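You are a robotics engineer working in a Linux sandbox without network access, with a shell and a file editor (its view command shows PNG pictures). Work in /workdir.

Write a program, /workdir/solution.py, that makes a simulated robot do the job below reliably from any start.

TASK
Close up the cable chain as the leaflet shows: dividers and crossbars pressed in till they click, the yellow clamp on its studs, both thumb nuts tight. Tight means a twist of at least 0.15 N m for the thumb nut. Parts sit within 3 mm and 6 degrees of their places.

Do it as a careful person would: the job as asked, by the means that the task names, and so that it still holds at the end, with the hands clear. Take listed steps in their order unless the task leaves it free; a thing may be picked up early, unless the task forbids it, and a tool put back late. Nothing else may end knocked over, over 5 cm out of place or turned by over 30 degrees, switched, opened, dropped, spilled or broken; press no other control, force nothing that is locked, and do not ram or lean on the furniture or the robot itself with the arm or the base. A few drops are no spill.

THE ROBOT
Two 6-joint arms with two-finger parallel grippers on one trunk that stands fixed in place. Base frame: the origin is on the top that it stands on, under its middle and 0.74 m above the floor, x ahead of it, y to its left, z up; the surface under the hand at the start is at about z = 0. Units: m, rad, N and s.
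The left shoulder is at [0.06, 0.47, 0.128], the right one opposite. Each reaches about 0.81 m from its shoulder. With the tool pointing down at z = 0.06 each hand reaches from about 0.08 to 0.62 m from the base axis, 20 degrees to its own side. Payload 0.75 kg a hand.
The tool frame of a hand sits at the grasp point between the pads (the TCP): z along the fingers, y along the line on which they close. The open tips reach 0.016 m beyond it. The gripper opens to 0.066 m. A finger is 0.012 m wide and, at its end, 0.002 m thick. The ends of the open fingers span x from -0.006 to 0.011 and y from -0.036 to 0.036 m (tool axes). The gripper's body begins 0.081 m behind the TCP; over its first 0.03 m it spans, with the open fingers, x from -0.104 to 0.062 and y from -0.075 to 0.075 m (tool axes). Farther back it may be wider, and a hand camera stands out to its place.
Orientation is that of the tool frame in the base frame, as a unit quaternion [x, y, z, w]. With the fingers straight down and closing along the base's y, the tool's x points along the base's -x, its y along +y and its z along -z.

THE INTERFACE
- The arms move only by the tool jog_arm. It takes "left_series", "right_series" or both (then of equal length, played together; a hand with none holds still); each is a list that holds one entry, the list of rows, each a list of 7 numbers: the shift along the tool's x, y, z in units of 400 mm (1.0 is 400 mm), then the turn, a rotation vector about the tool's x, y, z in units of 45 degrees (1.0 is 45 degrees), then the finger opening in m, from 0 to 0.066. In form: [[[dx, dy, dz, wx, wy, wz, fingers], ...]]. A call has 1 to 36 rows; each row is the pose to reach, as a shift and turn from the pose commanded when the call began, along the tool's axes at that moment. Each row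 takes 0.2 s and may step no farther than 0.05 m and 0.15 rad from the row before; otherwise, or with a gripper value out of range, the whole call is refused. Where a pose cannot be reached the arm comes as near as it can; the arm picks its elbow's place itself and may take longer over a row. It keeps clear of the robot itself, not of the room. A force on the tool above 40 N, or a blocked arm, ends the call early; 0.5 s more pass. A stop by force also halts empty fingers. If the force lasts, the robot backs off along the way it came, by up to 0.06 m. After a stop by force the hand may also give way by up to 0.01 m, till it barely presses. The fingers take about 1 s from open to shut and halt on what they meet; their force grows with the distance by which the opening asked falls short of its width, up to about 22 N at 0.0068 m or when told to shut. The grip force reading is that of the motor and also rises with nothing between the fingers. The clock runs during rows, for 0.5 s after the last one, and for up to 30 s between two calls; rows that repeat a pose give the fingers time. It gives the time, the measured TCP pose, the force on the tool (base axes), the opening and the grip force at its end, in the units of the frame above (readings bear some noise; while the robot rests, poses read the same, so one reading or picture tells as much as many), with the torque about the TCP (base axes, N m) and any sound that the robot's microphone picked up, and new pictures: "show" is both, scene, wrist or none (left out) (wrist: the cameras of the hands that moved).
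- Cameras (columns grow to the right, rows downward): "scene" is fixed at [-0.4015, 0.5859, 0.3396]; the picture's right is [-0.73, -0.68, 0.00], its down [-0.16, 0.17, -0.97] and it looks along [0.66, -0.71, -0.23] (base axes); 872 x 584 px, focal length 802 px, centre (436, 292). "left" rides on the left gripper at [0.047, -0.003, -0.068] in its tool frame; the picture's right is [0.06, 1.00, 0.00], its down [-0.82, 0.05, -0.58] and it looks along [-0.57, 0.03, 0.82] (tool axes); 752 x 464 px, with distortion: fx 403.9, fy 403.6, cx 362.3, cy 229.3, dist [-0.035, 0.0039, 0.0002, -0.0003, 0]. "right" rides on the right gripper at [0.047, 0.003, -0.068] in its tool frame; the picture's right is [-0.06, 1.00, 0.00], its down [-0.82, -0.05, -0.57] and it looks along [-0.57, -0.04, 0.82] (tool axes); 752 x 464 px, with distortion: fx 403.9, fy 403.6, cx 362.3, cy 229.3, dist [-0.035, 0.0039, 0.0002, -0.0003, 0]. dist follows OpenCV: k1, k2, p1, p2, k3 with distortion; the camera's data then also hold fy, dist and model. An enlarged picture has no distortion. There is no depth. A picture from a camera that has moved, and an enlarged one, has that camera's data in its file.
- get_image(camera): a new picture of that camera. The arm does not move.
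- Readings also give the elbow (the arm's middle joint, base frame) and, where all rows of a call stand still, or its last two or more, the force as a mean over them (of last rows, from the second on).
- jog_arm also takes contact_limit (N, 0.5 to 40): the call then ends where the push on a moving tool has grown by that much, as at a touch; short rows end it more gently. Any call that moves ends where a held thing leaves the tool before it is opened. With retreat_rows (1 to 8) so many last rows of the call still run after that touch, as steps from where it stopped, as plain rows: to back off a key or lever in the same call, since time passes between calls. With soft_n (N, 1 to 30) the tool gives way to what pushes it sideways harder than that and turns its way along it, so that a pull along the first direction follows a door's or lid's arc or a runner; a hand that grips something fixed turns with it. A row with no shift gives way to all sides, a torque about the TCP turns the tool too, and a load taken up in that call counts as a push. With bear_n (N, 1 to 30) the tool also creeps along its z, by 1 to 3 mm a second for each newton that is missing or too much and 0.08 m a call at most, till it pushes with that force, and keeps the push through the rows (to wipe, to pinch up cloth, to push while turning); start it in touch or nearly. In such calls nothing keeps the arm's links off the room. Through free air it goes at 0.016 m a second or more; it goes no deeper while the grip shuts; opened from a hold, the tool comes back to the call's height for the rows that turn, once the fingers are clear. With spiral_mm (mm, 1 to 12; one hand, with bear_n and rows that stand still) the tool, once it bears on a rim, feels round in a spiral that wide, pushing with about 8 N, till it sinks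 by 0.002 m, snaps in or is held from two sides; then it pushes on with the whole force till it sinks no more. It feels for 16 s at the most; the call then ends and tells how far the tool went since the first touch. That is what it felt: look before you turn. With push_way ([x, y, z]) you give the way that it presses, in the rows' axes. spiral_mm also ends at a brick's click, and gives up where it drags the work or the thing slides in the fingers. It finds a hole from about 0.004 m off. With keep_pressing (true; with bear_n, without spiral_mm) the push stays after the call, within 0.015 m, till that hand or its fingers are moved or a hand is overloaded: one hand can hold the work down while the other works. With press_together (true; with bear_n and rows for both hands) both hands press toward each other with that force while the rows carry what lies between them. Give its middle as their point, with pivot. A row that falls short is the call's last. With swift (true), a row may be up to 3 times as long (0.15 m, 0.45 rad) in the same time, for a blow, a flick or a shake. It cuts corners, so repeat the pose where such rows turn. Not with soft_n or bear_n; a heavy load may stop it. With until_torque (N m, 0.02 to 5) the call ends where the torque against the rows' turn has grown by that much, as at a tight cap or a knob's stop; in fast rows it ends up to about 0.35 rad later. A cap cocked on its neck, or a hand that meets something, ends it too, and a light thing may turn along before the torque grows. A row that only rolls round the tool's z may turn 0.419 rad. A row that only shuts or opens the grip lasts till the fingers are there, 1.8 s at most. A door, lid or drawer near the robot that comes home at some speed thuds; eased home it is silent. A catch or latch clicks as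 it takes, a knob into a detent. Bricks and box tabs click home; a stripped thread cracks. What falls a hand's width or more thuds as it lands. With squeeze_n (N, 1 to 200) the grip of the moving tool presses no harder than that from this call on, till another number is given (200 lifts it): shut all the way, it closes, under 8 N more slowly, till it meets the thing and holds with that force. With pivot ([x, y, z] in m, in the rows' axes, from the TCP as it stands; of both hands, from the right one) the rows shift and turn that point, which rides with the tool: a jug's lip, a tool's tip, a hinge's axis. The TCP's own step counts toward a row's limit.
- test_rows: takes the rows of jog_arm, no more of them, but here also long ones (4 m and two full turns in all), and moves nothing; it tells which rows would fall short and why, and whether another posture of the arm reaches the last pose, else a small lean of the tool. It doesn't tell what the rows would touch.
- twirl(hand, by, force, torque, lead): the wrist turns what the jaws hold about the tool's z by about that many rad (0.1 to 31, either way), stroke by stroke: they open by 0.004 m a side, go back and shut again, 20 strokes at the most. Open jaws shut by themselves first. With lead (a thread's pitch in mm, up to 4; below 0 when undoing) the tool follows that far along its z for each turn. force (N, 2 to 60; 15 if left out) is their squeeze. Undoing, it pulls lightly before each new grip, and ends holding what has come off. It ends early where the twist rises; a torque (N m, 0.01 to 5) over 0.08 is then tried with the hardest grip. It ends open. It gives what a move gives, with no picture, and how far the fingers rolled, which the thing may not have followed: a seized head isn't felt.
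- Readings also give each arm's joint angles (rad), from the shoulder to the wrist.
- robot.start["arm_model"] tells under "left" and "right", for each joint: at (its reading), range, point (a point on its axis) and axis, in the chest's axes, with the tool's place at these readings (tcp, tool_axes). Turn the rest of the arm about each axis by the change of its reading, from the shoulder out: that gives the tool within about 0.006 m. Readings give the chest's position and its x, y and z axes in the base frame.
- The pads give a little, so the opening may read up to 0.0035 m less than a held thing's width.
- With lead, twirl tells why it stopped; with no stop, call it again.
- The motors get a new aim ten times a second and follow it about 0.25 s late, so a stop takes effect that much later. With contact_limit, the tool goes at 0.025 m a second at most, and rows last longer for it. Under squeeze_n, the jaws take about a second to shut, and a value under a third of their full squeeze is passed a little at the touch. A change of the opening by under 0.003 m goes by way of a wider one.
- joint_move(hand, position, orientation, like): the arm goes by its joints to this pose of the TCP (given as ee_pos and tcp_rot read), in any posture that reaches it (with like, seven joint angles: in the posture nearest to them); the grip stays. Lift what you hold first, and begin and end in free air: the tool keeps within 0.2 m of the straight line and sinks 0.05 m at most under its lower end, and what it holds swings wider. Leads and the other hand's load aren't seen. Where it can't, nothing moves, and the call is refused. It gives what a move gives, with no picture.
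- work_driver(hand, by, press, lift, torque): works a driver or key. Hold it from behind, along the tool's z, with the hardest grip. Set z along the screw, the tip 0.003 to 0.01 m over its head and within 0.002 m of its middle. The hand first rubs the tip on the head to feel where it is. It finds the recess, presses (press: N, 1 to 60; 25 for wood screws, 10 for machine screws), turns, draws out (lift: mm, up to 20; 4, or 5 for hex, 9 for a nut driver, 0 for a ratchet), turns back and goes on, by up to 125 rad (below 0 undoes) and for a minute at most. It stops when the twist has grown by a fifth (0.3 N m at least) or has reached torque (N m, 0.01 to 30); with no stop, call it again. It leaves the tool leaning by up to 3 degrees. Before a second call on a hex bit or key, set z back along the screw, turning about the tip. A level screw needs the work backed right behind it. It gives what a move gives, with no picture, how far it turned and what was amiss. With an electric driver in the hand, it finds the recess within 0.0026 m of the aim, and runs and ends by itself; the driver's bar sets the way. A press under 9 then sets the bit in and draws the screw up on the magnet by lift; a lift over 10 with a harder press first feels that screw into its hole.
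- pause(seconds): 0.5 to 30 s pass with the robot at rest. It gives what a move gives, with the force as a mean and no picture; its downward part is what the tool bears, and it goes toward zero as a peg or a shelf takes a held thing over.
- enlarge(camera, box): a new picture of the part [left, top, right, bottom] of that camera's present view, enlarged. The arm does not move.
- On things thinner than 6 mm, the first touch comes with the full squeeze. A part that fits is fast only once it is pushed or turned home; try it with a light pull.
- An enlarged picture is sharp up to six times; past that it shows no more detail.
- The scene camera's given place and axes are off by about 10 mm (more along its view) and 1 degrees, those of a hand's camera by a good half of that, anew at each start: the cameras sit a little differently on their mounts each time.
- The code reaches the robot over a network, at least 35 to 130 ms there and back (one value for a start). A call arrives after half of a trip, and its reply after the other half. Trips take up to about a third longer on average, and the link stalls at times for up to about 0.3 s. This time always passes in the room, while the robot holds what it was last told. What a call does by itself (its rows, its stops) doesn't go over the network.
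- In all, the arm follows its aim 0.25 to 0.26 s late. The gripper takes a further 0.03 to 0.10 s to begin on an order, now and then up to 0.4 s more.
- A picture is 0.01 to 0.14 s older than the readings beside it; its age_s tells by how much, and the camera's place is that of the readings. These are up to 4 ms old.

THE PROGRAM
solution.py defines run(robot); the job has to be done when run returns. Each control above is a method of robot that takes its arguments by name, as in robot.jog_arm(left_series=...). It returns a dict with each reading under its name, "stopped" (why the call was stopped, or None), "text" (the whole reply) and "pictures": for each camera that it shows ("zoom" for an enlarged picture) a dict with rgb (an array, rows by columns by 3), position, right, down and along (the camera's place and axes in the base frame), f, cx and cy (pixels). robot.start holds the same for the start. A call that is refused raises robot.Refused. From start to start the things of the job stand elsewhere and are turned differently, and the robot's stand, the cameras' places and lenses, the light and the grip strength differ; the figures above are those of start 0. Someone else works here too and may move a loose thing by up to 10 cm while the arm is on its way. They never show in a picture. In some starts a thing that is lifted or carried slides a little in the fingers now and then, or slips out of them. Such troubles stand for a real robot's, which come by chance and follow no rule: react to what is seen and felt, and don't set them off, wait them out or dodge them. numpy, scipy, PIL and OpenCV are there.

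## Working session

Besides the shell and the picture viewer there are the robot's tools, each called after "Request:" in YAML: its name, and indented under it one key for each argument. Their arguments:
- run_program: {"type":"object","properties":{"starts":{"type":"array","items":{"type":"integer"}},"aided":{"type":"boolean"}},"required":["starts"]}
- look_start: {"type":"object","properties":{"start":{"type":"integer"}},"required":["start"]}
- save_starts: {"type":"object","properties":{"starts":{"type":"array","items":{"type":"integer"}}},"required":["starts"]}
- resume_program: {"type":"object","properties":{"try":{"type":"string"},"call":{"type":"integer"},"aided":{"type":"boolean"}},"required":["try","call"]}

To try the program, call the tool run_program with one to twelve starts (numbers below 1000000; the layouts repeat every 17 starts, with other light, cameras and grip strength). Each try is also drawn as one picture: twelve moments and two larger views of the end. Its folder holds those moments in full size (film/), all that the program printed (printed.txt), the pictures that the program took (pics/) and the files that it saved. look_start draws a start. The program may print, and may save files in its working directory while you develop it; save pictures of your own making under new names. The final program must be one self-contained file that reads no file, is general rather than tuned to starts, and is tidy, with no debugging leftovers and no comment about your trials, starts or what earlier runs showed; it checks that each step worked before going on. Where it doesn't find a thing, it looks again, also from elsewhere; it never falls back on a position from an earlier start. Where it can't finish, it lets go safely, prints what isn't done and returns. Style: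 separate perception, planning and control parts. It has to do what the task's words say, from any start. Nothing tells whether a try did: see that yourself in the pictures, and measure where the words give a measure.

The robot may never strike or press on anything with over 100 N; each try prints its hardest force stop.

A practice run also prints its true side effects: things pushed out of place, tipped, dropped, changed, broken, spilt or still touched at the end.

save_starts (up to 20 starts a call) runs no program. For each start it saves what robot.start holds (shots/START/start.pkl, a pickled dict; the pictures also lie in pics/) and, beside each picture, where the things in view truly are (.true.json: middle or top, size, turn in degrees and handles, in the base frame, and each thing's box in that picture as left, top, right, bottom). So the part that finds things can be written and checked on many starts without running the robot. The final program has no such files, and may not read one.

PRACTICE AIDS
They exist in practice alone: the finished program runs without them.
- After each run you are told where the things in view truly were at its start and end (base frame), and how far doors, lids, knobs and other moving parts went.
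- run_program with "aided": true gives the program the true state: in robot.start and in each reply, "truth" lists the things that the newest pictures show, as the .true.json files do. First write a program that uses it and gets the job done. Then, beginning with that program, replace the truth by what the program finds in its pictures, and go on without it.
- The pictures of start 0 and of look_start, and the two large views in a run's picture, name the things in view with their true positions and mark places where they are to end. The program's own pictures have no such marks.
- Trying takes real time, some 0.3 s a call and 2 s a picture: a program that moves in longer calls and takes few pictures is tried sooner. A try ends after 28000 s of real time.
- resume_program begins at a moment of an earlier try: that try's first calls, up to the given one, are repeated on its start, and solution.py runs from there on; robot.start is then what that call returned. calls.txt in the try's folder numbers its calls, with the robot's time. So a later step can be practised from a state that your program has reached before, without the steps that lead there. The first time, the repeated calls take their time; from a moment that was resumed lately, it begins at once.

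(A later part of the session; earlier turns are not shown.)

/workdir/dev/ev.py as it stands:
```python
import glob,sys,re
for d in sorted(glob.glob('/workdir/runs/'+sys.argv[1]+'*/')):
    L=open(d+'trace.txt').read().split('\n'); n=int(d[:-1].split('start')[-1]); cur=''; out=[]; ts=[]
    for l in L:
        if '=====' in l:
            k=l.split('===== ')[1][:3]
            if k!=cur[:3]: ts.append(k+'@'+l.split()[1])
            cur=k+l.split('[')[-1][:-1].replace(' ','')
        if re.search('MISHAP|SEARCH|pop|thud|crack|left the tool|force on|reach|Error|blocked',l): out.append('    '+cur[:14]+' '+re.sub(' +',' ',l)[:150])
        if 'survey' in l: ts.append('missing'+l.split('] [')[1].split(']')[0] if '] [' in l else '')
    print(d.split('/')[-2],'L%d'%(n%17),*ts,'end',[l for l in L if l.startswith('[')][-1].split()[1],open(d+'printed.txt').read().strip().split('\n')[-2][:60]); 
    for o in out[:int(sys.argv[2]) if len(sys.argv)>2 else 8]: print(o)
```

Request:
run_program:
  starts: [154,155,156,158,160,161,162,163,165,166,167,169]

```text
start 154: the program ran to its end; ended at 888 s after 615 calls; force stops 0; side effects: none; picture: runs/035_start154/film.png
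truly, at the start (base frame, m): hose clamp middle [0.099, -0.282, 0.009], turned -81.0 degrees; hose divider middle [0.205, 0.135, 0.026], turned 0.0 degrees; hose divider middle [0.205, 0.091, 0.026], turned 0.0 degrees; hose divider middle [0.205, 0.047, 0.026], turned 0.0 degrees; hose divider middle [0.205, 0.003, 0.026], turned 0.0 degrees; hose divider middle [0.205, -0.041, 0.026], turned 0.0 degrees; hose divider middle [0.205, -0.085, 0.026], turned 0.0 degrees; crossbar middle [0.139, 0.337, 0.004], turned 14.0 degrees; crossbar middle [0.248, 0.358, 0.012], turned 0.0 degrees; crossbar middle [0.3, 0.352, 0.012], turned 1.0 degrees; crossbar middle [0.467, 0.308, 0.004], turned -27.0 degrees; crossbar middle [0.392, 0.355, 0.012], turned -2.0 degrees; thumb nut middle [0.382, -0.298, 0.008], turned 81.0 degrees; thumb nut middle [0.27, -0.269, 0.008], turned -156.0 degrees; cable chain leaflet middle [0.558, -0.044, 0.133], turned -90.0 degrees
truly, at the end (base frame, m): hose clamp middle [0.355, -0.19, 0.025], turned 90.0 degrees; hose divider middle [0.372, 0.115, 0.023], turned -90.0 degrees; hose divider middle [0.338, 0.115, 0.023], turned 90.0 degrees; hose divider middle [0.338, -0.125, 0.023], turned -90.0 degrees; hose divider middle [0.372, -0.005, 0.023], turned 90.0 degrees; hose divider middle [0.338, -0.005, 0.023], turned 90.0 degrees; hose divider middle [0.372, -0.125, 0.023], turned 90.0 degrees; crossbar middle [0.355, -0.125, 0.05], turned -90.0 degrees; crossbar middle [0.355, -0.065, 0.05], turned 90.0 degrees; crossbar middle [0.355, -0.005, 0.05], turned 90.0 degrees; crossbar middle [0.355, 0.115, 0.05], turned 90.0 degrees; crossbar middle [0.355, 0.055, 0.05], turned -90.0 degrees; thumb nut middle [0.413, -0.19, 0.042],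 turned -18.0 degrees; thumb nut middle [0.297, -0.19, 0.042], turned 98.0 degrees
the crossbar is not in its place
the crossbar is not in its place
The cable chain is closed up.
calls 615 pics 99 cpu 46

start 155: the program ran to its end; ended at 910 s after 636 calls; force stops 0; side effects: none; picture: runs/035_start155/film.png
truly, at the start (base frame, m): hose clamp middle [0.102, -0.281, 0.009], turned -128.0 degrees; hose divider middle [0.155, 0.085, 0.026], turned 0.0 degrees; hose divider middle [0.155, 0.041, 0.026], turned 0.0 degrees; hose divider middle [0.155, -0.003, 0.026], turned 0.0 degrees; hose divider middle [0.155, -0.047, 0.026], turned 0.0 degrees; hose divider middle [0.155, -0.091, 0.026], turned 0.0 degrees; hose divider middle [0.155, -0.135, 0.026], turned 0.0 degrees; crossbar middle [0.085, 0.262, 0.004], turned 25.0 degrees; crossbar middle [0.198, 0.308, 0.012], turned 0.0 degrees; crossbar middle [0.25, 0.302, 0.012], turned 1.0 degrees; crossbar middle [0.302, 0.308, 0.012], turned -1.0 degrees; crossbar middle [0.424, 0.336, 0.004], turned 1.0 degrees; thumb nut middle [0.308, -0.37, 0.008], turned -35.0 degrees; thumb nut middle [0.213, -0.124, 0.008], turned -129.0 degrees; cable chain leaflet middle [0.526, -0.025, 0.133], turned -88.0 degrees
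truly, at the end (base frame, m): hose clamp middle [0.305, -0.24, 0.025], turned 90.0 degrees; hose divider middle [0.322, 0.065, 0.023], turned -90.0 degrees; hose divider middle [0.288, -0.175, 0.023], turned -90.0 degrees; hose divider middle [0.322, -0.055, 0.023], turned 90.0 degrees; hose divider middle [0.288, -0.055, 0.023], turned 90.0 degrees; crossbar middle [0.305, -0.055, 0.05], turned 90.0 degrees; crossbar middle [0.305, -0.115, 0.05], turned -90.0 degrees; crossbar middle [0.305, 0.065, 0.05], turned 90.0 degrees; crossbar middle [0.305, 0.005, 0.05], turned -90.0 degrees; crossbar middle [0.305, -0.175, 0.05], turned -90.0 degrees; thumb nut middle [0.363, -0.24, 0.042], turned -115.0 degrees; thumb nut middle [0.247, -0.24, 0.042], turned 94.0 degrees
missed the crossbar
The cable chain is closed up.
calls 636 pics 94 cpu 46

start 156: the program ran to its end; ended at 670 s after 389 calls; force stops 0; side effects: none; picture: runs/035_start156/film.png
truly, at the start (base frame, m): hose clamp middle [0.388, -0.376, 0.009], turned -56.0 degrees; hose divider middle [0.255, 0.135, 0.026], turned 0.0 degrees; hose divider middle [0.255, 0.091, 0.026], turned 0.0 degrees; hose divider middle [0.255, 0.047, 0.026], turned 0.0 degrees; hose divider middle [0.255, 0.003, 0.026], turned 0.0 degrees; hose divider middle [0.255, -0.041, 0.026], turned 0.0 degrees; hose divider middle [0.255, -0.085, 0.026], turned 0.0 degrees; crossbar middle [0.175, 0.319, 0.004], turned -36.0 degrees; crossbar middle [0.298, 0.358, 0.012], turned 0.0 degrees; crossbar middle [0.34, 0.355, 0.012], turned 2.0 degrees; crossbar middle [0.402, 0.358, 0.012], turned -1.0 degrees; crossbar middle [0.541, 0.312, 0.004], turned 9.0 degrees; thumb nut middle [0.136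, 0.046, 0.008], turned -122.0 degrees; thumb nut middle [0.162, -0.077, 0.008], turned 117.0 degrees; cable chain leaflet middle [0.607, -0.024, 0.133], turned -92.0 degrees
truly, at the end (base frame, m): hose clamp middle [0.388, -0.376, 0.009], turned -56.0 degrees; hose divider middle [0.422, 0.115, 0.023], turned -90.0 degrees; hose divider middle [0.388, 0.115, 0.023], turned -90.0 degrees; hose divider middle [0.388, -0.125, 0.023], turned -90.0 degrees; hose divider middle [0.422, -0.005, 0.023], turned 90.0 degrees; hose divider middle [0.388, -0.005, 0.023], turned 90.0 degrees; hose divider middle [0.422, -0.125, 0.023], turned -90.0 degrees; crossbar middle [0.256, 0.026, 0.015], turned 180.0 degrees; crossbar middle [0.298, 0.358, 0.012], turned 0.0 degrees; crossbar middle [0.405, -0.005, 0.05], turned 90.0 degrees; crossbar middle [0.405, 0.055, 0.05], turned 90.0 degrees; crossbar middle [0.405, 0.115, 0.05], turned 90.0 degrees; thumb nut middle [0.136, 0.046, 0.008], turned -122.0 degrees; thumb nut middle [0.162, -0.077, 0.008], turned 117.0 degrees
a crossbar is not where it was
a crossbar was not found
a crossbar was not found
a crossbar was not found
a crossbar was not found
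a crossbar was not found
Not fitted: 2 crossbar(s), 1 clamp(s), 2 thumb nut(s).
calls 389 pics 122 cpu 79

start 158: the program ran to its end; ended at 714 s after 430 calls; force stops 0; side effects: none; picture: runs/035_start158/film.png
truly, at the start (base frame, m): hose clamp middle [0.232, -0.249, 0.009], turned 117.0 degrees; hose divider middle [0.255, 0.085, 0.026], turned 0.0 degrees; hose divider middle [0.255, 0.041, 0.026], turned 0.0 degrees; hose divider middle [0.255, -0.003, 0.026], turned 0.0 degrees; hose divider middle [0.255, -0.047, 0.026], turned 0.0 degrees; hose divider middle [0.255, -0.091, 0.026], turned 0.0 degrees; hose divider middle [0.255, -0.135, 0.026], turned 0.0 degrees; crossbar middle [0.217, 0.213, 0.004], turned 27.0 degrees; crossbar middle [0.303, 0.302, 0.012], turned 0.0 degrees; crossbar middle [0.35, 0.302, 0.012], turned 1.0 degrees; crossbar middle [0.404, 0.306, 0.012], turned 3.0 degrees; crossbar middle [0.484, 0.241, 0.009], turned 1.0 degrees; thumb nut middle [0.116, 0.025, 0.008], turned 146.0 degrees; thumb nut middle [0.097, -0.238, 0.008], turned -167.0 degrees; cable chain leaflet middle [0.614, -0.098, 0.133], turned -96.0 degrees
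truly, at the end (base frame, m): hose clamp middle [0.232, -0.249, 0.009], turned 117.0 degrees; hose divider middle [0.422, 0.065, 0.023], turned -90.0 degrees; hose divider middle [0.388, 0.065, 0.023], turned 90.0 degrees; hose divider middle [0.422, -0.055, 0.023], turned 90.0 degrees; hose divider middle [0.388, -0.055, 0.023], turned -90.0 degrees; crossbar middle [0.167, 0.203, 0.004], turned -104.0 degrees; crossbar middle [0.303, 0.302, 0.012], turned 0.0 degrees; crossbar middle [0.405, -0.055, 0.05], turned -90.0 degrees; crossbar middle [0.405, 0.065, 0.05], turned -90.0 degrees; crossbar middle [0.405, 0.005, 0.05], turned 90.0 degrees; thumb nut middle [0.116, 0.025, 0.008], turned 146.0 degrees; thumb nut middle [0.097, -0.238, 0.008], turned -167.0 degrees
a crossbar is not where it was
left arm stopped: stopped in row 1 (left hand): the held thing left the tool; the commanded pose is now the measured one
left arm stopped: stopped in row 9 (left hand): the held thing left the tool; the commanded pose is now the measured one
a crossbar was not found
a crossbar was not found
a crossbar was not found
a crossbar was not found
a crossbar was not found
a crossbar was not found
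Not fitted: 2 crossbar(s), 1 clamp(s), 2 thumb nut(s).
calls 430 pics 143 cpu 98

start 160: the program ran to its end; ended at 563 s after 352 calls; force stops 0; side effects: none; picture: runs/035_start160/film.png
truly, at the start (base frame, m): hose clamp middle [0.17, -0.343, 0.009], turned 172.0 degrees; hose divider middle [0.205, 0.085, 0.026], turned 0.0 degrees; hose divider middle [0.205, 0.041, 0.026], turned 0.0 degrees; hose divider middle [0.205, -0.003, 0.026], turned 0.0 degrees; hose divider middle [0.205, -0.047, 0.026], turned 0.0 degrees; hose divider middle [0.205, -0.091, 0.026], turned 0.0 degrees; hose divider middle [0.205, -0.135, 0.026], turned 0.0 degrees; crossbar middle [0.085, 0.288, 0.004], turned 6.0 degrees; crossbar middle [0.166, 0.252, 0.01], turned -22.0 degrees; crossbar middle [0.3, 0.302, 0.012], turned 1.0 degrees; crossbar middle [0.349, 0.302, 0.012], turned -2.0 degrees; crossbar middle [0.505, 0.307, 0.004], turned -8.0 degrees; thumb nut middle [0.409, -0.367, 0.008], turned -16.0 degrees; thumb nut middle [0.205, -0.22, 0.008], turned 9.0 degrees; cable chain leaflet middle [0.596, -0.077, 0.133], turned -88.0 degrees
truly, at the end (base frame, m): hose clamp middle [0.17, -0.343, 0.009], turned 172.0 degrees; hose divider middle [0.372, 0.065, 0.023], turned -90.0 degrees; hose divider middle [0.338, 0.065, 0.023], turned 90.0 degrees; hose divider middle [0.338, -0.175, 0.023], turned -90.0 degrees; hose divider middle [0.372, -0.055, 0.023], turned 90.0 degrees; hose divider middle [0.338, -0.055, 0.023], turned -90.0 degrees; hose divider middle [0.372, -0.175, 0.023], turned 90.0 degrees; crossbar middle [0.355, -0.115, 0.05], turned 90.0 degrees; crossbar middle [0.355, 0.005, 0.05], turned -90.0 degrees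; crossbar middle [0.355, -0.055, 0.05], turned 90.0 degrees; crossbar middle [0.355, 0.065, 0.05], turned 90.0 degrees; crossbar middle [0.205, 0.019, 0.015], turned 0.0 degrees; thumb nut middle [0.409, -0.367, 0.008], turned -16.0 degrees; thumb nut middle [0.205, -0.22, 0.008], turned 9.0 degrees
a crossbar is not where it was
a crossbar was not found
a crossbar was not found
Not fitted: 1 crossbar(s), 1 clamp(s), 2 thumb nut(s).
calls 352 pics 96 cpu 58

start 161: the program ran to its end; ended at 528 s after 379 calls; force stops 2, the hardest at 40 N; side effects: none; picture: runs/035_start161/film.png
truly, at the start (base frame, m): hose clamp middle [0.12, -0.181, 0.009], turned 62.0 degrees; hose divider middle [0.255, 0.235, 0.026], turned 0.0 degrees; hose divider middle [0.255, 0.191, 0.026], turned 0.0 degrees; hose divider middle [0.255, 0.147, 0.026], turned 0.0 degrees; hose divider middle [0.255, 0.103, 0.026], turned 0.0 degrees; hose divider middle [0.255, 0.059, 0.026], turned 0.0 degrees; hose divider middle [0.255, 0.015, 0.026], turned 0.0 degrees; crossbar middle [0.152, 0.319, 0.004], turned 23.0 degrees; crossbar middle [0.229, 0.392, 0.009], turned -10.0 degrees; crossbar middle [0.349, 0.454, 0.012], turned 2.0 degrees; crossbar middle [0.518, 0.357, 0.004], turned 0.0 degrees; crossbar middle [0.498, 0.493, 0.004], turned 22.0 degrees; thumb nut middle [0.487, 0.09, 0.008], turned -88.0 degrees; thumb nut middle [0.419, -0.237, 0.008], turned -150.0 degrees; cable chain leaflet middle [0.644, 0.1, 0.133], turned -90.0 degrees
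truly, at the end (base frame, m): hose clamp middle [0.405, -0.09, 0.025], turned -90.0 degrees; hose divider middle [0.422, 0.215, 0.023], turned -90.0 degrees; hose divider middle [0.388, 0.215, 0.023], turned -90.0 degrees; hose divider middle [0.388, -0.025, 0.023], turned 90.0 degrees; hose divider middle [0.422, 0.095, 0.023], turned -90.0 degrees; hose divider middle [0.388, 0.095, 0.023], turned 90.0 degrees; hose divider middle [0.422, -0.025, 0.023], turned -90.0 degrees; crossbar middle [0.405, 0.095, 0.05], turned 90.0 degrees; crossbar middle [0.405, 0.155, 0.05], turned -90.0 degrees; crossbar middle [0.405, 0.215, 0.05], turned -90.0 degrees; crossbar middle [0.405, -0.025, 0.05], turned 90.0 degrees; crossbar middle [0.405, 0.035, 0.05], turned -90.0 degrees; thumb nut middle [0.487, 0.09, 0.008], turned -88.0 degrees; thumb nut middle [0.347, -0.09, 0.047], turned -84.0 degrees
right arm stopped: stopped in row 4 (right hand): the arm was blocked (hand on something outside); the commanded pose is now the measured one
right arm fell short of its goal
right arm stopped: stopped in row 3 (right hand): the held thing left the tool; the commanded pose is now the measured one
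right arm stopped: stopped in row 2 (right hand): the force on the tool passed its limit at 40 N (the readings are from after the stop); the commanded pose is now the measured one
right arm stopped: stopped in row 4 (right hand): the held thing left the tool; the commanded pose is now the measured one
right arm stopped: stopped in row 2 (right hand): the force on the tool passed its limit at 40 N (the readings are from after the stop); the commanded pose is now the measured one
right arm stopped: stopped in row 3 (right hand): the held thing left the tool; the commanded pose is now the measured one
right arm stopped: stopped in row 5 (right hand): the held thing left the tool; the commanded pose is now the measured one
Not fitted: 2 thumb nut(s).
calls 379 pics 92 cpu 44

start 162: the program ran to its end; ended at 757 s after 541 calls; force stops 2, the hardest at 58 N; side effects: none; picture: runs/035_start162/film.png
truly, at the start (base frame, m): hose clamp middle [0.23, -0.188, 0.009], turned -16.0 degrees; hose divider middle [0.255, 0.185, 0.026], turned 0.0 degrees; hose divider middle [0.255, 0.141, 0.026], turned 0.0 degrees; hose divider middle [0.255, 0.097, 0.026], turned 0.0 degrees; hose divider middle [0.255, 0.053, 0.026], turned 0.0 degrees; hose divider middle [0.255, 0.009, 0.026], turned 0.0 degrees; hose divider middle [0.255, -0.035, 0.026], turned 0.0 degrees; crossbar middle [0.15, 0.305, 0.004], turned 15.0 degrees; crossbar middle [0.35, 0.402, 0.012], turned 1.0 degrees; crossbar middle [0.39, 0.402, 0.012], turned 1.0 degrees; crossbar middle [0.513, 0.359, 0.004], turned -13.0 degrees; thumb nut middle [0.397, -0.23, 0.008], turned -55.0 degrees; thumb nut middle [0.403, -0.348, 0.008], turned 15.0 degrees; cable chain leaflet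 middle [0.605, -0.028, 0.133], turned -84.0 degrees
truly, at the end (base frame, m): hose clamp middle [0.405, -0.14, 0.025], turned 90.0 degrees; hose divider middle [0.388, -0.075, 0.023], turned 91.0 degrees; hose divider middle [0.422, 0.045, 0.023], turned 91.0 degrees; hose divider middle [0.388, 0.045, 0.023], turned -90.0 degrees; hose divider middle [0.422, -0.075, 0.023], turned 90.0 degrees; crossbar middle [0.405, 0.045, 0.05], turned 90.0 degrees; crossbar middle [0.405, 0.105, 0.05], turned -90.0 degrees; crossbar middle [0.405, -0.075, 0.05], turned -90.0 degrees; crossbar middle [0.405, -0.015, 0.05], turned 90.0 degrees; thumb nut middle [0.347, -0.14, 0.042], turned -113.0 degrees; thumb nut middle [0.463, -0.14, 0.047], turned -159.0 degrees
right arm stopped: stopped in row 3 (right hand): the force on the tool passed its limit at 40 N (the readings are from after the stop); the commanded pose is now the measured one
right arm stopped: stopped in row 4 (right hand): the held thing left the tool; the commanded pose is now the measured one
right arm stopped: stopped in row 4 (right hand): the held thing left the tool; the commanded pose is now the measured one
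Not fitted: 1 thumb nut(s).
calls 541 pics 93 cpu 43

start 163: the program ran to its end; ended at 1043 s after 507 calls; force stops 0; side effects: none; picture: runs/035_start163/film.png
truly, at the start (base frame, m): hose clamp middle [0.215, -0.337, 0.009], turned -164.0 degrees; hose divider middle [0.155, 0.035, 0.026], turned 0.0 degrees; hose divider middle [0.155, -0.009, 0.026], turned 0.0 degrees; hose divider middle [0.155, -0.053, 0.026], turned 0.0 degrees; hose divider middle [0.155, -0.097, 0.026], turned 0.0 degrees; hose divider middle [0.155, -0.141, 0.026], turned 0.0 degrees; hose divider middle [0.155, -0.185, 0.026], turned 0.0 degrees; crossbar middle [0.061, 0.249, 0.004], turned -12.0 degrees; crossbar middle [0.198, 0.258, 0.012], turned 0.0 degrees; crossbar middle [0.257, 0.254, 0.012], turned 2.0 degrees; crossbar middle [0.301, 0.256, 0.012], turned -4.0 degrees; crossbar middle [0.48, 0.222, 0.004], turned -4.0 degrees; thumb nut middle [0.38, -0.091, 0.008], turned -8.0 degrees; thumb nut middle [0.335, -0.385, 0.008], turned -176.0 degrees; cable chain leaflet middle [0.541, -0.068, 0.133], turned -91.0 degrees
truly, at the end (base frame, m): hose clamp middle [0.215, -0.337, 0.009], turned -164.0 degrees; hose divider middle [0.322, 0.015, 0.023], turned -90.0 degrees; hose divider middle [0.288, 0.015, 0.023], turned 90.0 degrees; hose divider middle [0.288, -0.225, 0.023], turned -90.0 degrees; hose divider middle [0.322, -0.105, 0.023], turned 90.0 degrees; hose divider middle [0.288, -0.105, 0.023], turned -90.0 degrees; hose divider middle [0.322, -0.225, 0.023], turned 90.0 degrees; crossbar middle [0.061, 0.249, 0.004], turned -12.0 degrees; crossbar middle [0.198, 0.258, 0.012], turned 0.0 degrees; crossbar middle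 [0.305, 0.015, 0.05], turned 90.0 degrees; crossbar middle [0.305, -0.046, 0.053], turned -89.0 degrees; crossbar middle [0.48, 0.222, 0.004], turned -4.0 degrees; thumb nut middle [0.38, -0.091, 0.008], turned -8.0 degrees; thumb nut middle [0.335, -0.385, 0.008], turned -176.0 degrees; cable chain leaflet middle [0.541, -0.068, 0.133], turned -91.0 degrees
the crossbar is not in its place
missed the crossbar
a crossbar is not where it was
a crossbar was not found
a crossbar was not found
a crossbar was not found
a crossbar was not found
a crossbar was not found
a crossbar was not found
a crossbar was not found
a crossbar was not found
a crossbar was not found
Not fitted: 4 crossbar(s), 1 clamp(s), 2 thumb nut(s).
calls 507 pics 164 cpu 124

start 165: the program ran to its end; ended at 902 s after 646 calls; force stops 0; side effects: none; picture: runs/035_start165/film.png
truly, at the start (base frame, m): hose clamp middle [0.219, -0.393, 0.009], turned 39.0 degrees; hose divider middle [0.155, 0.135, 0.026], turned 0.0 degrees; hose divider middle [0.155, 0.091, 0.026], turned 0.0 degrees; hose divider middle [0.155, 0.047, 0.026], turned 0.0 degrees; hose divider middle [0.155, 0.003, 0.026], turned 0.0 degrees; hose divider middle [0.155, -0.041, 0.026], turned 0.0 degrees; hose divider middle [0.155, -0.085, 0.026], turned 0.0 degrees; crossbar middle [0.042, 0.255, 0.004], turned 2.0 degrees; crossbar middle [0.183, 0.353, 0.012], turned -2.0 degrees; crossbar middle [0.25, 0.355, 0.012], turned 0.0 degrees; crossbar middle [0.302, 0.358, 0.012], turned -1.0 degrees; crossbar middle [0.474, 0.324, 0.004], turned -11.0 degrees; thumb nut middle [0.44, -0.408, 0.008], turned -75.0 degrees; thumb nut middle [0.071, -0.046, 0.008], turned 128.0 degrees; cable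 chain leaflet middle [0.507, -0.11, 0.133], turned -95.0 degrees
truly, at the end (base frame, m): hose clamp middle [0.305, -0.19, 0.025], turned -90.0 degrees; hose divider middle [0.322, 0.115, 0.023], turned -90.0 degrees; hose divider middle [0.288, -0.125, 0.023], turned -90.0 degrees; hose divider middle [0.322, -0.005, 0.023], turned 90.0 degrees; crossbar middle [0.305, -0.065, 0.05], turned 90.0 degrees; crossbar middle [0.305, -0.125, 0.05], turned 90.0 degrees; crossbar middle [0.305, 0.055, 0.05], turned 90.0 degrees; crossbar middle [0.305, 0.115, 0.05], turned 90.0 degrees; crossbar middle [0.305, -0.005, 0.05], turned -90.0 degrees; thumb nut middle [0.247, -0.19, 0.042], turned 128.0 degrees; thumb nut middle [0.363, -0.19, 0.042], turned 26.0 degrees; cable chain leaflet middle [0.507, -0.11, 0.133], turned -95.0 degrees
The cable chain is closed up.
calls 646 pics 87 cpu 47

start 166: the program ran to its end; ended at 570 s after 340 calls; force stops 0; side effects: none; picture: runs/035_start166/film.png
truly, at the start (base frame, m): hose clamp middle [0.354, -0.321, 0.009], turned -51.0 degrees; hose divider middle [0.205, 0.135, 0.026], turned 0.0 degrees; hose divider middle [0.205, 0.091, 0.026], turned 0.0 degrees; hose divider middle [0.205, 0.047, 0.026], turned 0.0 degrees; hose divider middle [0.205, 0.003, 0.026], turned 0.0 degrees; hose divider middle [0.205, -0.041, 0.026], turned 0.0 degrees; hose divider middle [0.205, -0.085, 0.026], turned 0.0 degrees; crossbar middle [0.175, 0.278, 0.008], turned 22.0 degrees; crossbar middle [0.248, 0.358, 0.012], turned 0.0 degrees; crossbar middle [0.286, 0.354, 0.012], turned 0.0 degrees; crossbar middle [0.352, 0.358, 0.012], turned -1.0 degrees; crossbar middle [0.53, 0.219, 0.004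], turned -4.0 degrees; thumb nut middle [0.261, -0.256, 0.008], turned 166.0 degrees; thumb nut middle [0.072, -0.087, 0.008], turned 166.0 degrees; cable chain leaflet middle [0.59, -0.071, 0.133], turned -89.0 degrees
truly, at the end (base frame, m): hose clamp middle [0.354, -0.321, 0.009], turned -51.0 degrees; hose divider middle [0.372, 0.115, 0.023], turned -90.0 degrees; hose divider middle [0.338, 0.115, 0.023], turned 90.0 degrees; hose divider middle [0.338, -0.125, 0.023], turned -90.0 degrees; hose divider middle [0.372, -0.005, 0.023], turned 90.0 degrees; hose divider middle [0.338, -0.005, 0.023], turned 90.0 degrees; hose divider middle [0.372, -0.125, 0.023], turned 90.0 degrees; crossbar middle [0.355, 0.115, 0.05], turned 90.0 degrees; crossbar middle [0.205, 0.026, 0.015], turned 0.0 degrees; crossbar middle [0.355, -0.005, 0.05], turned -90.0 degrees; crossbar middle [0.355, 0.055, 0.05], turned -90.0 degrees; crossbar middle [0.355, -0.065, 0.05], turned 90.0 degrees; thumb nut middle [0.261, -0.256, 0.008], turned 166.0 degrees; thumb nut middle [0.072, -0.087, 0.008], turned 166.0 degrees
a crossbar is not where it was
a crossbar was not found
a crossbar was not found
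Not fitted: 1 crossbar(s), 1 clamp(s), 2 thumb nut(s).
calls 340 pics 96 cpu 58

start 167: the program ran to its end; ended at 1305 s after 547 calls; force stops 1, the hardest at 40 N; side effects: none; picture: runs/035_start167/film.png
truly, at the start (base frame, m): hose clamp middle [0.135, -0.265, 0.009], turned -175.0 degrees; hose divider middle [0.255, 0.035, 0.026], turned 0.0 degrees; hose divider middle [0.255, -0.009, 0.026], turned 0.0 degrees; hose divider middle [0.255, -0.053, 0.026], turned 0.0 degrees; hose divider middle [0.255, -0.097, 0.026], turned 0.0 degrees; hose divider middle [0.255, -0.141, 0.026], turned 0.0 degrees; hose divider middle [0.255, -0.185, 0.026], turned 0.0 degrees; crossbar middle [0.218, 0.173, 0.004], turned 27.0 degrees; crossbar middle [0.298, 0.258, 0.012], turned 0.0 degrees; crossbar middle [0.35, 0.252, 0.012], turned 1.0 degrees; crossbar middle [0.402, 0.258, 0.012], turned -1.0 degrees; crossbar middle [0.539, 0.203, 0.004], turned 14.0 degrees; thumb nut middle [0.374, -0.464, 0.008], turned 135.0 degrees; thumb nut middle [0.178, -0.124, 0.008], turned 106.0 degrees; cable chain leaflet middle [0.634, -0.1, 0.133], turned -84.0 degrees
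truly, at the end (base frame, m): hose clamp middle [0.135, -0.265, 0.009], turned -175.0 degrees; hose divider middle [0.422, 0.015, 0.023], turned -90.0 degrees; hose divider middle [0.388, 0.015, 0.023], turned -90.0 degrees; hose divider middle [0.388, -0.225, 0.023], turned -90.0 degrees; hose divider middle [0.422, -0.105, 0.023], turned 90.0 degrees; hose divider middle [0.388, -0.105, 0.023], turned -90.0 degrees; hose divider middle [0.422, -0.225, 0.023], turned -90.0 degrees; crossbar middle [0.405, -0.042, 0.053], turned 90.0 degrees; crossbar middle [0.298, 0.258, 0.012], turned 0.0 degrees; crossbar middle [0.35, 0.252, 0.012], turned 1.0 degrees; crossbar middle [0.402, 0.258, 0.012], turned -1.0 degrees; crossbar middle [0.405, 0.015, 0.05], turned 90.0 degrees; thumb nut middle [0.374, -0.464, 0.008], turned 135.0 degrees; thumb nut middle [0.178, -0.124, 0.008], turned 106.0 degrees
left arm stopped: stopped in row 4 (left hand): the force on the tool passed its limit at 40 N (the readings are from after the stop); the commanded pose is now the measured one
a crossbar is not where it was
a crossbar was not found
a crossbar was not found
a crossbar was not found
a crossbar was not found
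a crossbar was not found
a crossbar was not found
a crossbar was not found
a crossbar was not found
a crossbar was not found
CRASH TimeoutError()
calls 547 pics 164 cpu 138

start 169: the program ran to its end; ended at 398 s after 283 calls; force stops 0; side effects: none; picture: runs/035_start169/film.png
truly, at the start (base frame, m): hose clamp middle [0.446, -0.299, 0.009], turned -160.0 degrees; hose divider middle [0.155, 0.185, 0.026], turned 0.0 degrees; hose divider middle [0.155, 0.141, 0.026], turned 0.0 degrees; hose divider middle [0.155, 0.097, 0.026], turned 0.0 degrees; hose divider middle [0.155, 0.053, 0.026], turned 0.0 degrees; hose divider middle [0.155, 0.009, 0.026], turned 0.0 degrees; hose divider middle [0.155, -0.035, 0.026], turned 0.0 degrees; crossbar middle [0.072, 0.318, 0.004], turned 24.0 degrees; crossbar middle [0.198, 0.408, 0.012], turned 0.0 degrees; crossbar middle [0.242, 0.403, 0.012], turned 1.0 degrees; crossbar middle [0.302, 0.408, 0.012], turned -1.0 degrees; crossbar middle [0.423, 0.367, 0.004], turned -13.0 degrees; thumb nut middle [0.37, -0.235, 0.008], turned 99.0 degrees; thumb nut middle [0.394, -0.027, 0.008], turned -125.0 degrees; cable chain leaflet middle [0.55, 0.009, 0.133], turned -89.0 degrees
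truly, at the end (base frame, m): hose clamp middle [0.446, -0.299, 0.009], turned -160.0 degrees; hose divider middle [0.322, 0.165, 0.023], turned -90.0 degrees; hose divider middle [0.288, 0.165, 0.023], turned 89.0 degrees; hose divider middle [0.288, -0.075, 0.023], turned -90.0 degrees; hose divider middle [0.322, 0.045, 0.023], turned -90.0 degrees; hose divider middle [0.288, 0.045, 0.023], turned 90.0 degrees; hose divider middle [0.322, -0.075, 0.023], turned -90.0 degrees; crossbar middle [0.305, -0.015, 0.05], turned -90.0 degrees; crossbar middle [0.198, 0.408, 0.012], turned 0.0 degrees; crossbar middle [0.305, 0.045, 0.05], turned 90.0 degrees; crossbar middle [0.305, 0.105, 0.05], turned -90.0 degrees; crossbar middle [0.305, 0.165, 0.05], turned 90.0 degrees; thumb nut middle [0.37, -0.235, 0.008], turned 99.0 degrees
left arm fell short of its goal
left arm fell short of its goal
no crossbar can be taken
Not fitted: 1 crossbar(s), 1 clamp(s), 2 thumb nut(s).
calls 283 pics 69 cpu 42
```

```bash
cd /workdir/dev; python3 ev.py 035 4 | cut -c1-175
```

```text
035_start154 L1 missing0, 0, 0, 0 div@65s cro@245s cla@481s thu@510s end 882s The cable chain is closed up.
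    cro0.-30.50. [230 338s p58] MISHAP the crossbar is not in its place
    cro0.-30.50. [243 352s p61] ! heard: pop
    cro0.-90.50. [275 390s p69] MISHAP the crossbar is not in its place
    cro0.-90.50. [287 407s p71] ! heard: pop
035_start155 L2 missing0, 0, 0, 0 div@63s cro@230s cla@439s thu@465s end 905s The cable chain is closed up.
    cro0.-150.50. [281 407s p71] MISHAP missed the crossbar
035_start156 L3 missing0, 0, 0, 0 div@64s cro@233s end 665s Not fitted: 2 crossbar(s), 1 clamp(s), 2 thumb nut(s).
    cro0.-90.50. [235 351s p62] MISHAP a crossbar is not where it was
    cro0.-90.50. [238 355s p62] SEARCH crossbar [-148.6 0.7 16.4]
    cro0.-90.50. [266 416s p74] MISHAP a crossbar was not found
    cro0.-90.50. [268 419s p74] SEARCH crossbar [-148.6 0.7 16.4]
035_start158 L5 missing0, 0, 0, 0 div@63s cro@230s end 707s Not fitted: 2 crossbar(s), 1 clamp(s), 2 thumb nut(s).
    cro0.90.50. [158 236s p43] MISHAP a crossbar is not where it was
    cro0.90.50. [161 239s p43] SEARCH crossbar [ 78.7 267.2 4.9]
    cro0.30.50. [206 320s p57] ! stopped in row 1 (left hand): the held thing left the tool; the commanded pose is now the None
    cro0.30.50. [206 320s p57] MISHAP left arm stopped: stopped in row 1 (left hand): the held thing left the tool; the commanded pose is now the measured one
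035_start160 L7 missing0, 0, 0, 0 div@64s cro@230s end 557s Not fitted: 1 crossbar(s), 1 clamp(s), 2 thumb nut(s).
    cro0.-150.50. [284 406s p72] MISHAP a crossbar is not where it was
    cro0.-150.50. [287 410s p72] SEARCH crossbar [-148.4 42.5 24.7]
    cro0.-150.50. [317 482s p84] MISHAP a crossbar was not found
    cro0.-150.50. [319 484s p84] SEARCH crossbar [-148.4 42.5 24.7]
035_start161 L8 missing0, 0, 0, 0 div@66s cro@241s cla@369s thu@401s end 522s Not fitted: 2 thumb nut(s).
    thu-58.-215.42 [309 441s p78] ! stopped in row 5 (right hand): the arm was blocked (hand on something outside); the comman None
    thu-58.-215.42 [310 443s p78] ! stopped in row 4 (right hand): the arm was blocked (hand on something outside); the comman None
    thu-58.-215.42 [310 443s p78] MISHAP right arm stopped: stopped in row 4 (right hand): the arm was blocked (hand on something outside); the commanded pose is now the
    thu-58.-215.42 [312 445s p78] ! right hand out of reach, approached as far as the arm can: row 1 (row 1: the arm can't take that pose from this posture; short by 0.0
035_start162 L9 missing0, 0, 0, 0 div@63s cro@241s cla@408s thu@432s end 750s Not fitted: 1 thumb nut(s).
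    thu-58.-215.42 [357 510s p82] ! stopped in row 7 (right hand): the force on the tool passed its limit at 58 N (the reading None
    thu58.-215.42. [512 720s p88] ! stopped in row 3 (right hand): the force on the tool passed its limit at 40 N (the reading None
    thu58.-215.42. [512 720s p88] MISHAP right arm stopped: stopped in row 3 (right hand): the force on the tool passed its limit at 40 N (the readings are from after th
    thu58.-215.42. [524 734s p90] ! stopped in row 4 (right hand): the held thing left the tool; the commanded pose is now the None
035_start163 L10 missing0, 0, 0, 0 div@63s cro@220s end 1037s Not fitted: 4 crossbar(s), 1 clamp(s), 2 thumb nut(s).
    cro0.30.50. [195 278s p51] ! heard: pop
    cro0.30.50. [196 278s p52] MISHAP the crossbar is not in its place
    cro0.30.50. [209 291s p55] MISHAP missed the crossbar
    cro0.30.50. [215 304s p56] MISHAP a crossbar is not where it was
035_start165 L12 missing0, 0, 0, 0 div@62s cro@227s cla@385s thu@413s end 897s The cable chain is closed up.
035_start166 L13 missing0, 0, 0, 0 div@67s cro@241s end 564s Not fitted: 1 crossbar(s), 1 clamp(s), 2 thumb nut(s).
    cro0.-150.50. [272 409s p72] MISHAP a crossbar is not where it was
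    cro0.-150.50. [275 413s p72] SEARCH crossbar [-148.2 -2.1 24.1]
    cro0.-150.50. [305 488s p84] MISHAP a crossbar was not found
    cro0.-150.50. [307 490s p84] SEARCH crossbar [-148.2 -2.1 24.1]
035_start167 L14 missing0, 0, 0, 0 div@62s cro@236s end 1305s CRASH TimeoutError()
    cro0.30.50. [209 296s p53] ! stopped in row 4 (left hand): the force on the tool passed its limit at 40 N (the readings pop
    cro0.30.50. [209 296s p53] MISHAP left arm stopped: stopped in row 4 (left hand): the force on the tool passed its limit at 40 N (the readings are from after the 
    cro0.30.50. [215 306s p54] MISHAP a crossbar is not where it was
    cro0.30.50. [217 310s p54] SEARCH crossbar [ 0. 30. 50.]
035_start169 L16 missing0, 0, 0, 0 div@65s cro@247s end 389s Not fitted: 1 crossbar(s), 1 clamp(s), 2 thumb nut(s).
    cro0.-150.50. [267 373s p67] ! left hand out of reach, approached as far as the arm can: row 1 (row 1: the arm would meet the robot's body; short by 0.009 m and 0.0
    cro0.-150.50. [268 374s p67] MISHAP left arm fell short of its goal
    cro0.-150.50. [276 385s p69] ! left hand out of reach, approached as far as the arm can: row 1 (row 1: the arm would meet the robot's body; short by 0.004 m and 0.0
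    cro0.-150.50. [277 386s p69] MISHAP left arm fell short of its goal
```

```bash
cd /workdir/dev; ls -la . src; wc -l src/*.py; ls /workdir/runs | tail -30
```

```text
.:
total 300
drwxr-xr-x 4 agent agent  4096 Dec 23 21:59 .
drwxr-xr-x 7 agent agent  4096 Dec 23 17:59 ..
-rw-r--r-- 1 agent agent  2881 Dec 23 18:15 ba.py
-rw-r--r-- 1 agent agent  9187 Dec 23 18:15 ba0.pkl
-rw-r--r-- 1 agent agent 24182 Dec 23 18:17 ba1.pkl
-rw-r--r-- 1 agent agent  1551 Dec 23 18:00 base.py
-rw-r--r-- 1 agent agent  2639 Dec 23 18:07 bp.py
-rw-r--r-- 1 agent agent   322 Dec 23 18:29 build.py
-rw-r--r-- 1 agent agent  1997 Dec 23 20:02 cov.py
-rw-r--r-- 1 agent agent  1988 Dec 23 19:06 e1.py
-rw-r--r-- 1 agent agent  1023 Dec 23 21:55 e10.py
-rw-r--r-- 1 agent agent   821 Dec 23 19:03 e2.py
-rw-r--r-- 1 agent agent  3060 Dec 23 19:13 e3.py
-rw-r--r-- 1 agent agent  3893 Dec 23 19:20 e4.py
-rw-r--r-- 1 agent agent  1628 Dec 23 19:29 e5.py
-rw-r--r-- 1 agent agent  1552 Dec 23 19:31 e6.py
-rw-r--r-- 1 agent agent  4160 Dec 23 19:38 e7.py
-rw-r--r-- 1 agent agent  1593 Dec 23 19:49 e8.py
-rw-r--r-- 1 agent agent  1466 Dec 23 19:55 e9.py
-rw-r--r-- 1 agent agent   198 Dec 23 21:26 ed.py
-rw-r--r-- 1 agent agent   868 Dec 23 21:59 ev.py
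-rw-r--r-- 1 agent agent  2418 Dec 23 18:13 fing.py
-rw-r--r-- 1 agent agent  4281 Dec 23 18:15 geo.py
-rw-r--r-- 1 agent agent  1183 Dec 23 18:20 kin0.py
-rw-r--r-- 1 agent agent   968 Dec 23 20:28 lay.py
-rw-r--r-- 1 agent agent   680 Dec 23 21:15 lg.py
-rw-r--r-- 1 agent agent  1461 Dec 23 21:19 lib.py
-rw-r--r-- 1 agent agent    23 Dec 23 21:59 m1.py
-rw-r--r-- 1 agent agent   763 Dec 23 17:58 montage.py
-rw-r--r-- 1 agent agent  1020 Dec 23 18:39 plot.py
-rw-r--r-- 1 agent agent  1181 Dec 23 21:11 rp.py
-rw-r--r-- 1 agent agent   776 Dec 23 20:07 s1.py
-rw-r--r-- 1 agent agent  6011 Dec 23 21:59 spy.py
drwxr-xr-x 2 agent agent  4096 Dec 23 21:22 src
drwxr-xr-x 2 agent agent  4096 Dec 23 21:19 src_old
-rw-r--r-- 1 agent agent   902 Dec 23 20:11 sv.py
-rw-r--r-- 1 agent agent   533 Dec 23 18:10 t1.py
-rw-r--r-- 1 agent agent   786 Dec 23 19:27 t10.py
-rw-r--r-- 1 agent agent  1166 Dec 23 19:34 t11.py
-rw-r--r-- 1 agent agent   459 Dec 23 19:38 t12.py
-rw-r--r-- 1 agent agent   324 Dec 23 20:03 t13.py
-rw-r--r-- 1 agent agent   576 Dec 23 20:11 t14.py
-rw-r--r-- 1 agent agent  2127 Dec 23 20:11 t15.py
-rw-r--r-- 1 agent agent   467 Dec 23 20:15 t16.py
-rw-r--r-- 1 agent agent  1682 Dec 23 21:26 t17.py
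-rw-r--r-- 1 agent agent  1573 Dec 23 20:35 t18.py
-rw-r--r-- 1 agent agent   496 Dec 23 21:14 t19.py
-rw-r--r-- 1 agent agent   974 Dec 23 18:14 t2.py
-rw-r--r-- 1 agent agent   272 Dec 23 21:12 t20.py
-rw-r--r-- 1 agent agent  1780 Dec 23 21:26 t21.py
-rw-r--r-- 1 agent agent   678 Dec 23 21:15 t22.py
-rw-r--r-- 1 agent agent   352 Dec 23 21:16 t23.py
-rw-r--r-- 1 agent agent  2058 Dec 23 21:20 t24.py
-rw-r--r-- 1 agent agent   243 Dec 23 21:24 t25.py
-rw-r--r-- 1 agent agent   592 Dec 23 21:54 t26.py
-rw-r--r-- 1 agent agent   217 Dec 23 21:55 t27.py
-rw-r--r-- 1 agent agent  1007 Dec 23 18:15 t3.py
-rw-r--r-- 1 agent agent  1009 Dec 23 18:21 t4.py
-rw-r--r-- 1 agent agent  1764 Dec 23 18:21 t5.py
-rw-r--r-- 1 agent agent  1085 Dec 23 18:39 t6.py
-rw-r--r-- 1 agent agent  1015 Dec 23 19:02 t7.py
-rw-r--r-- 1 agent agent  1250 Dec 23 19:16 t8.py
-rw-r--r-- 1 agent agent  2843 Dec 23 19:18 t9.py
-rw-r--r-- 1 agent agent  4165 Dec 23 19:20 x1.py

src:
total 128
drwxr-xr-x 2 agent agent  4096 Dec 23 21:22 .
drwxr-xr-x 4 agent agent  4096 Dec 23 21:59 ..
-rw-r--r-- 1 agent agent  1954 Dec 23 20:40 a_head.py
-rw-r--r-- 1 agent agent  4687 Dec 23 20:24 b_solid.py
-rw-r--r-- 1 agent agent  4669 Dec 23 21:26 c_models.py
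-rw-r--r-- 1 agent agent 13676 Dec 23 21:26 d_vision.py
-rw-r--r-- 1 agent agent 16788 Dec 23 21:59 e_arm.py
-rw-r--r-- 1 agent agent  9486 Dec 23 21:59 f_find.py
-rw-r--r-- 1 agent agent 10079 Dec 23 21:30 g_bench.py
-rw-r--r-- 1 agent agent 12573 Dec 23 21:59 h_plan.py
-rw-r--r-- 1 agent agent  9586 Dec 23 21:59 i_skill.py
-rw-r--r-- 1 agent agent  9140 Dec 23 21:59 j_job.py
   78 src/a_head.py
   98 src/b_solid.py
   90 src/c_models.py
  262 src/d_vision.py
  335 src/e_arm.py
  190 src/f_find.py
  193 src/g_bench.py
  259 src/h_plan.py
  214 src/i_skill.py
  217 src/j_job.py
 1936 total
030_start115
030_start116
030_start117
030_start118
031_start120
031_start121
031_start125
031_start128
032_start120
032_start121
032_start125
033_start137
033_start138
033_start141
033_start142
033_start145
033_start147
034_start137
035_start154
035_start155
035_start156
035_start158
035_start160
035_start161
035_start162
035_start163
035_start165
035_start166
035_start167
035_start169
```

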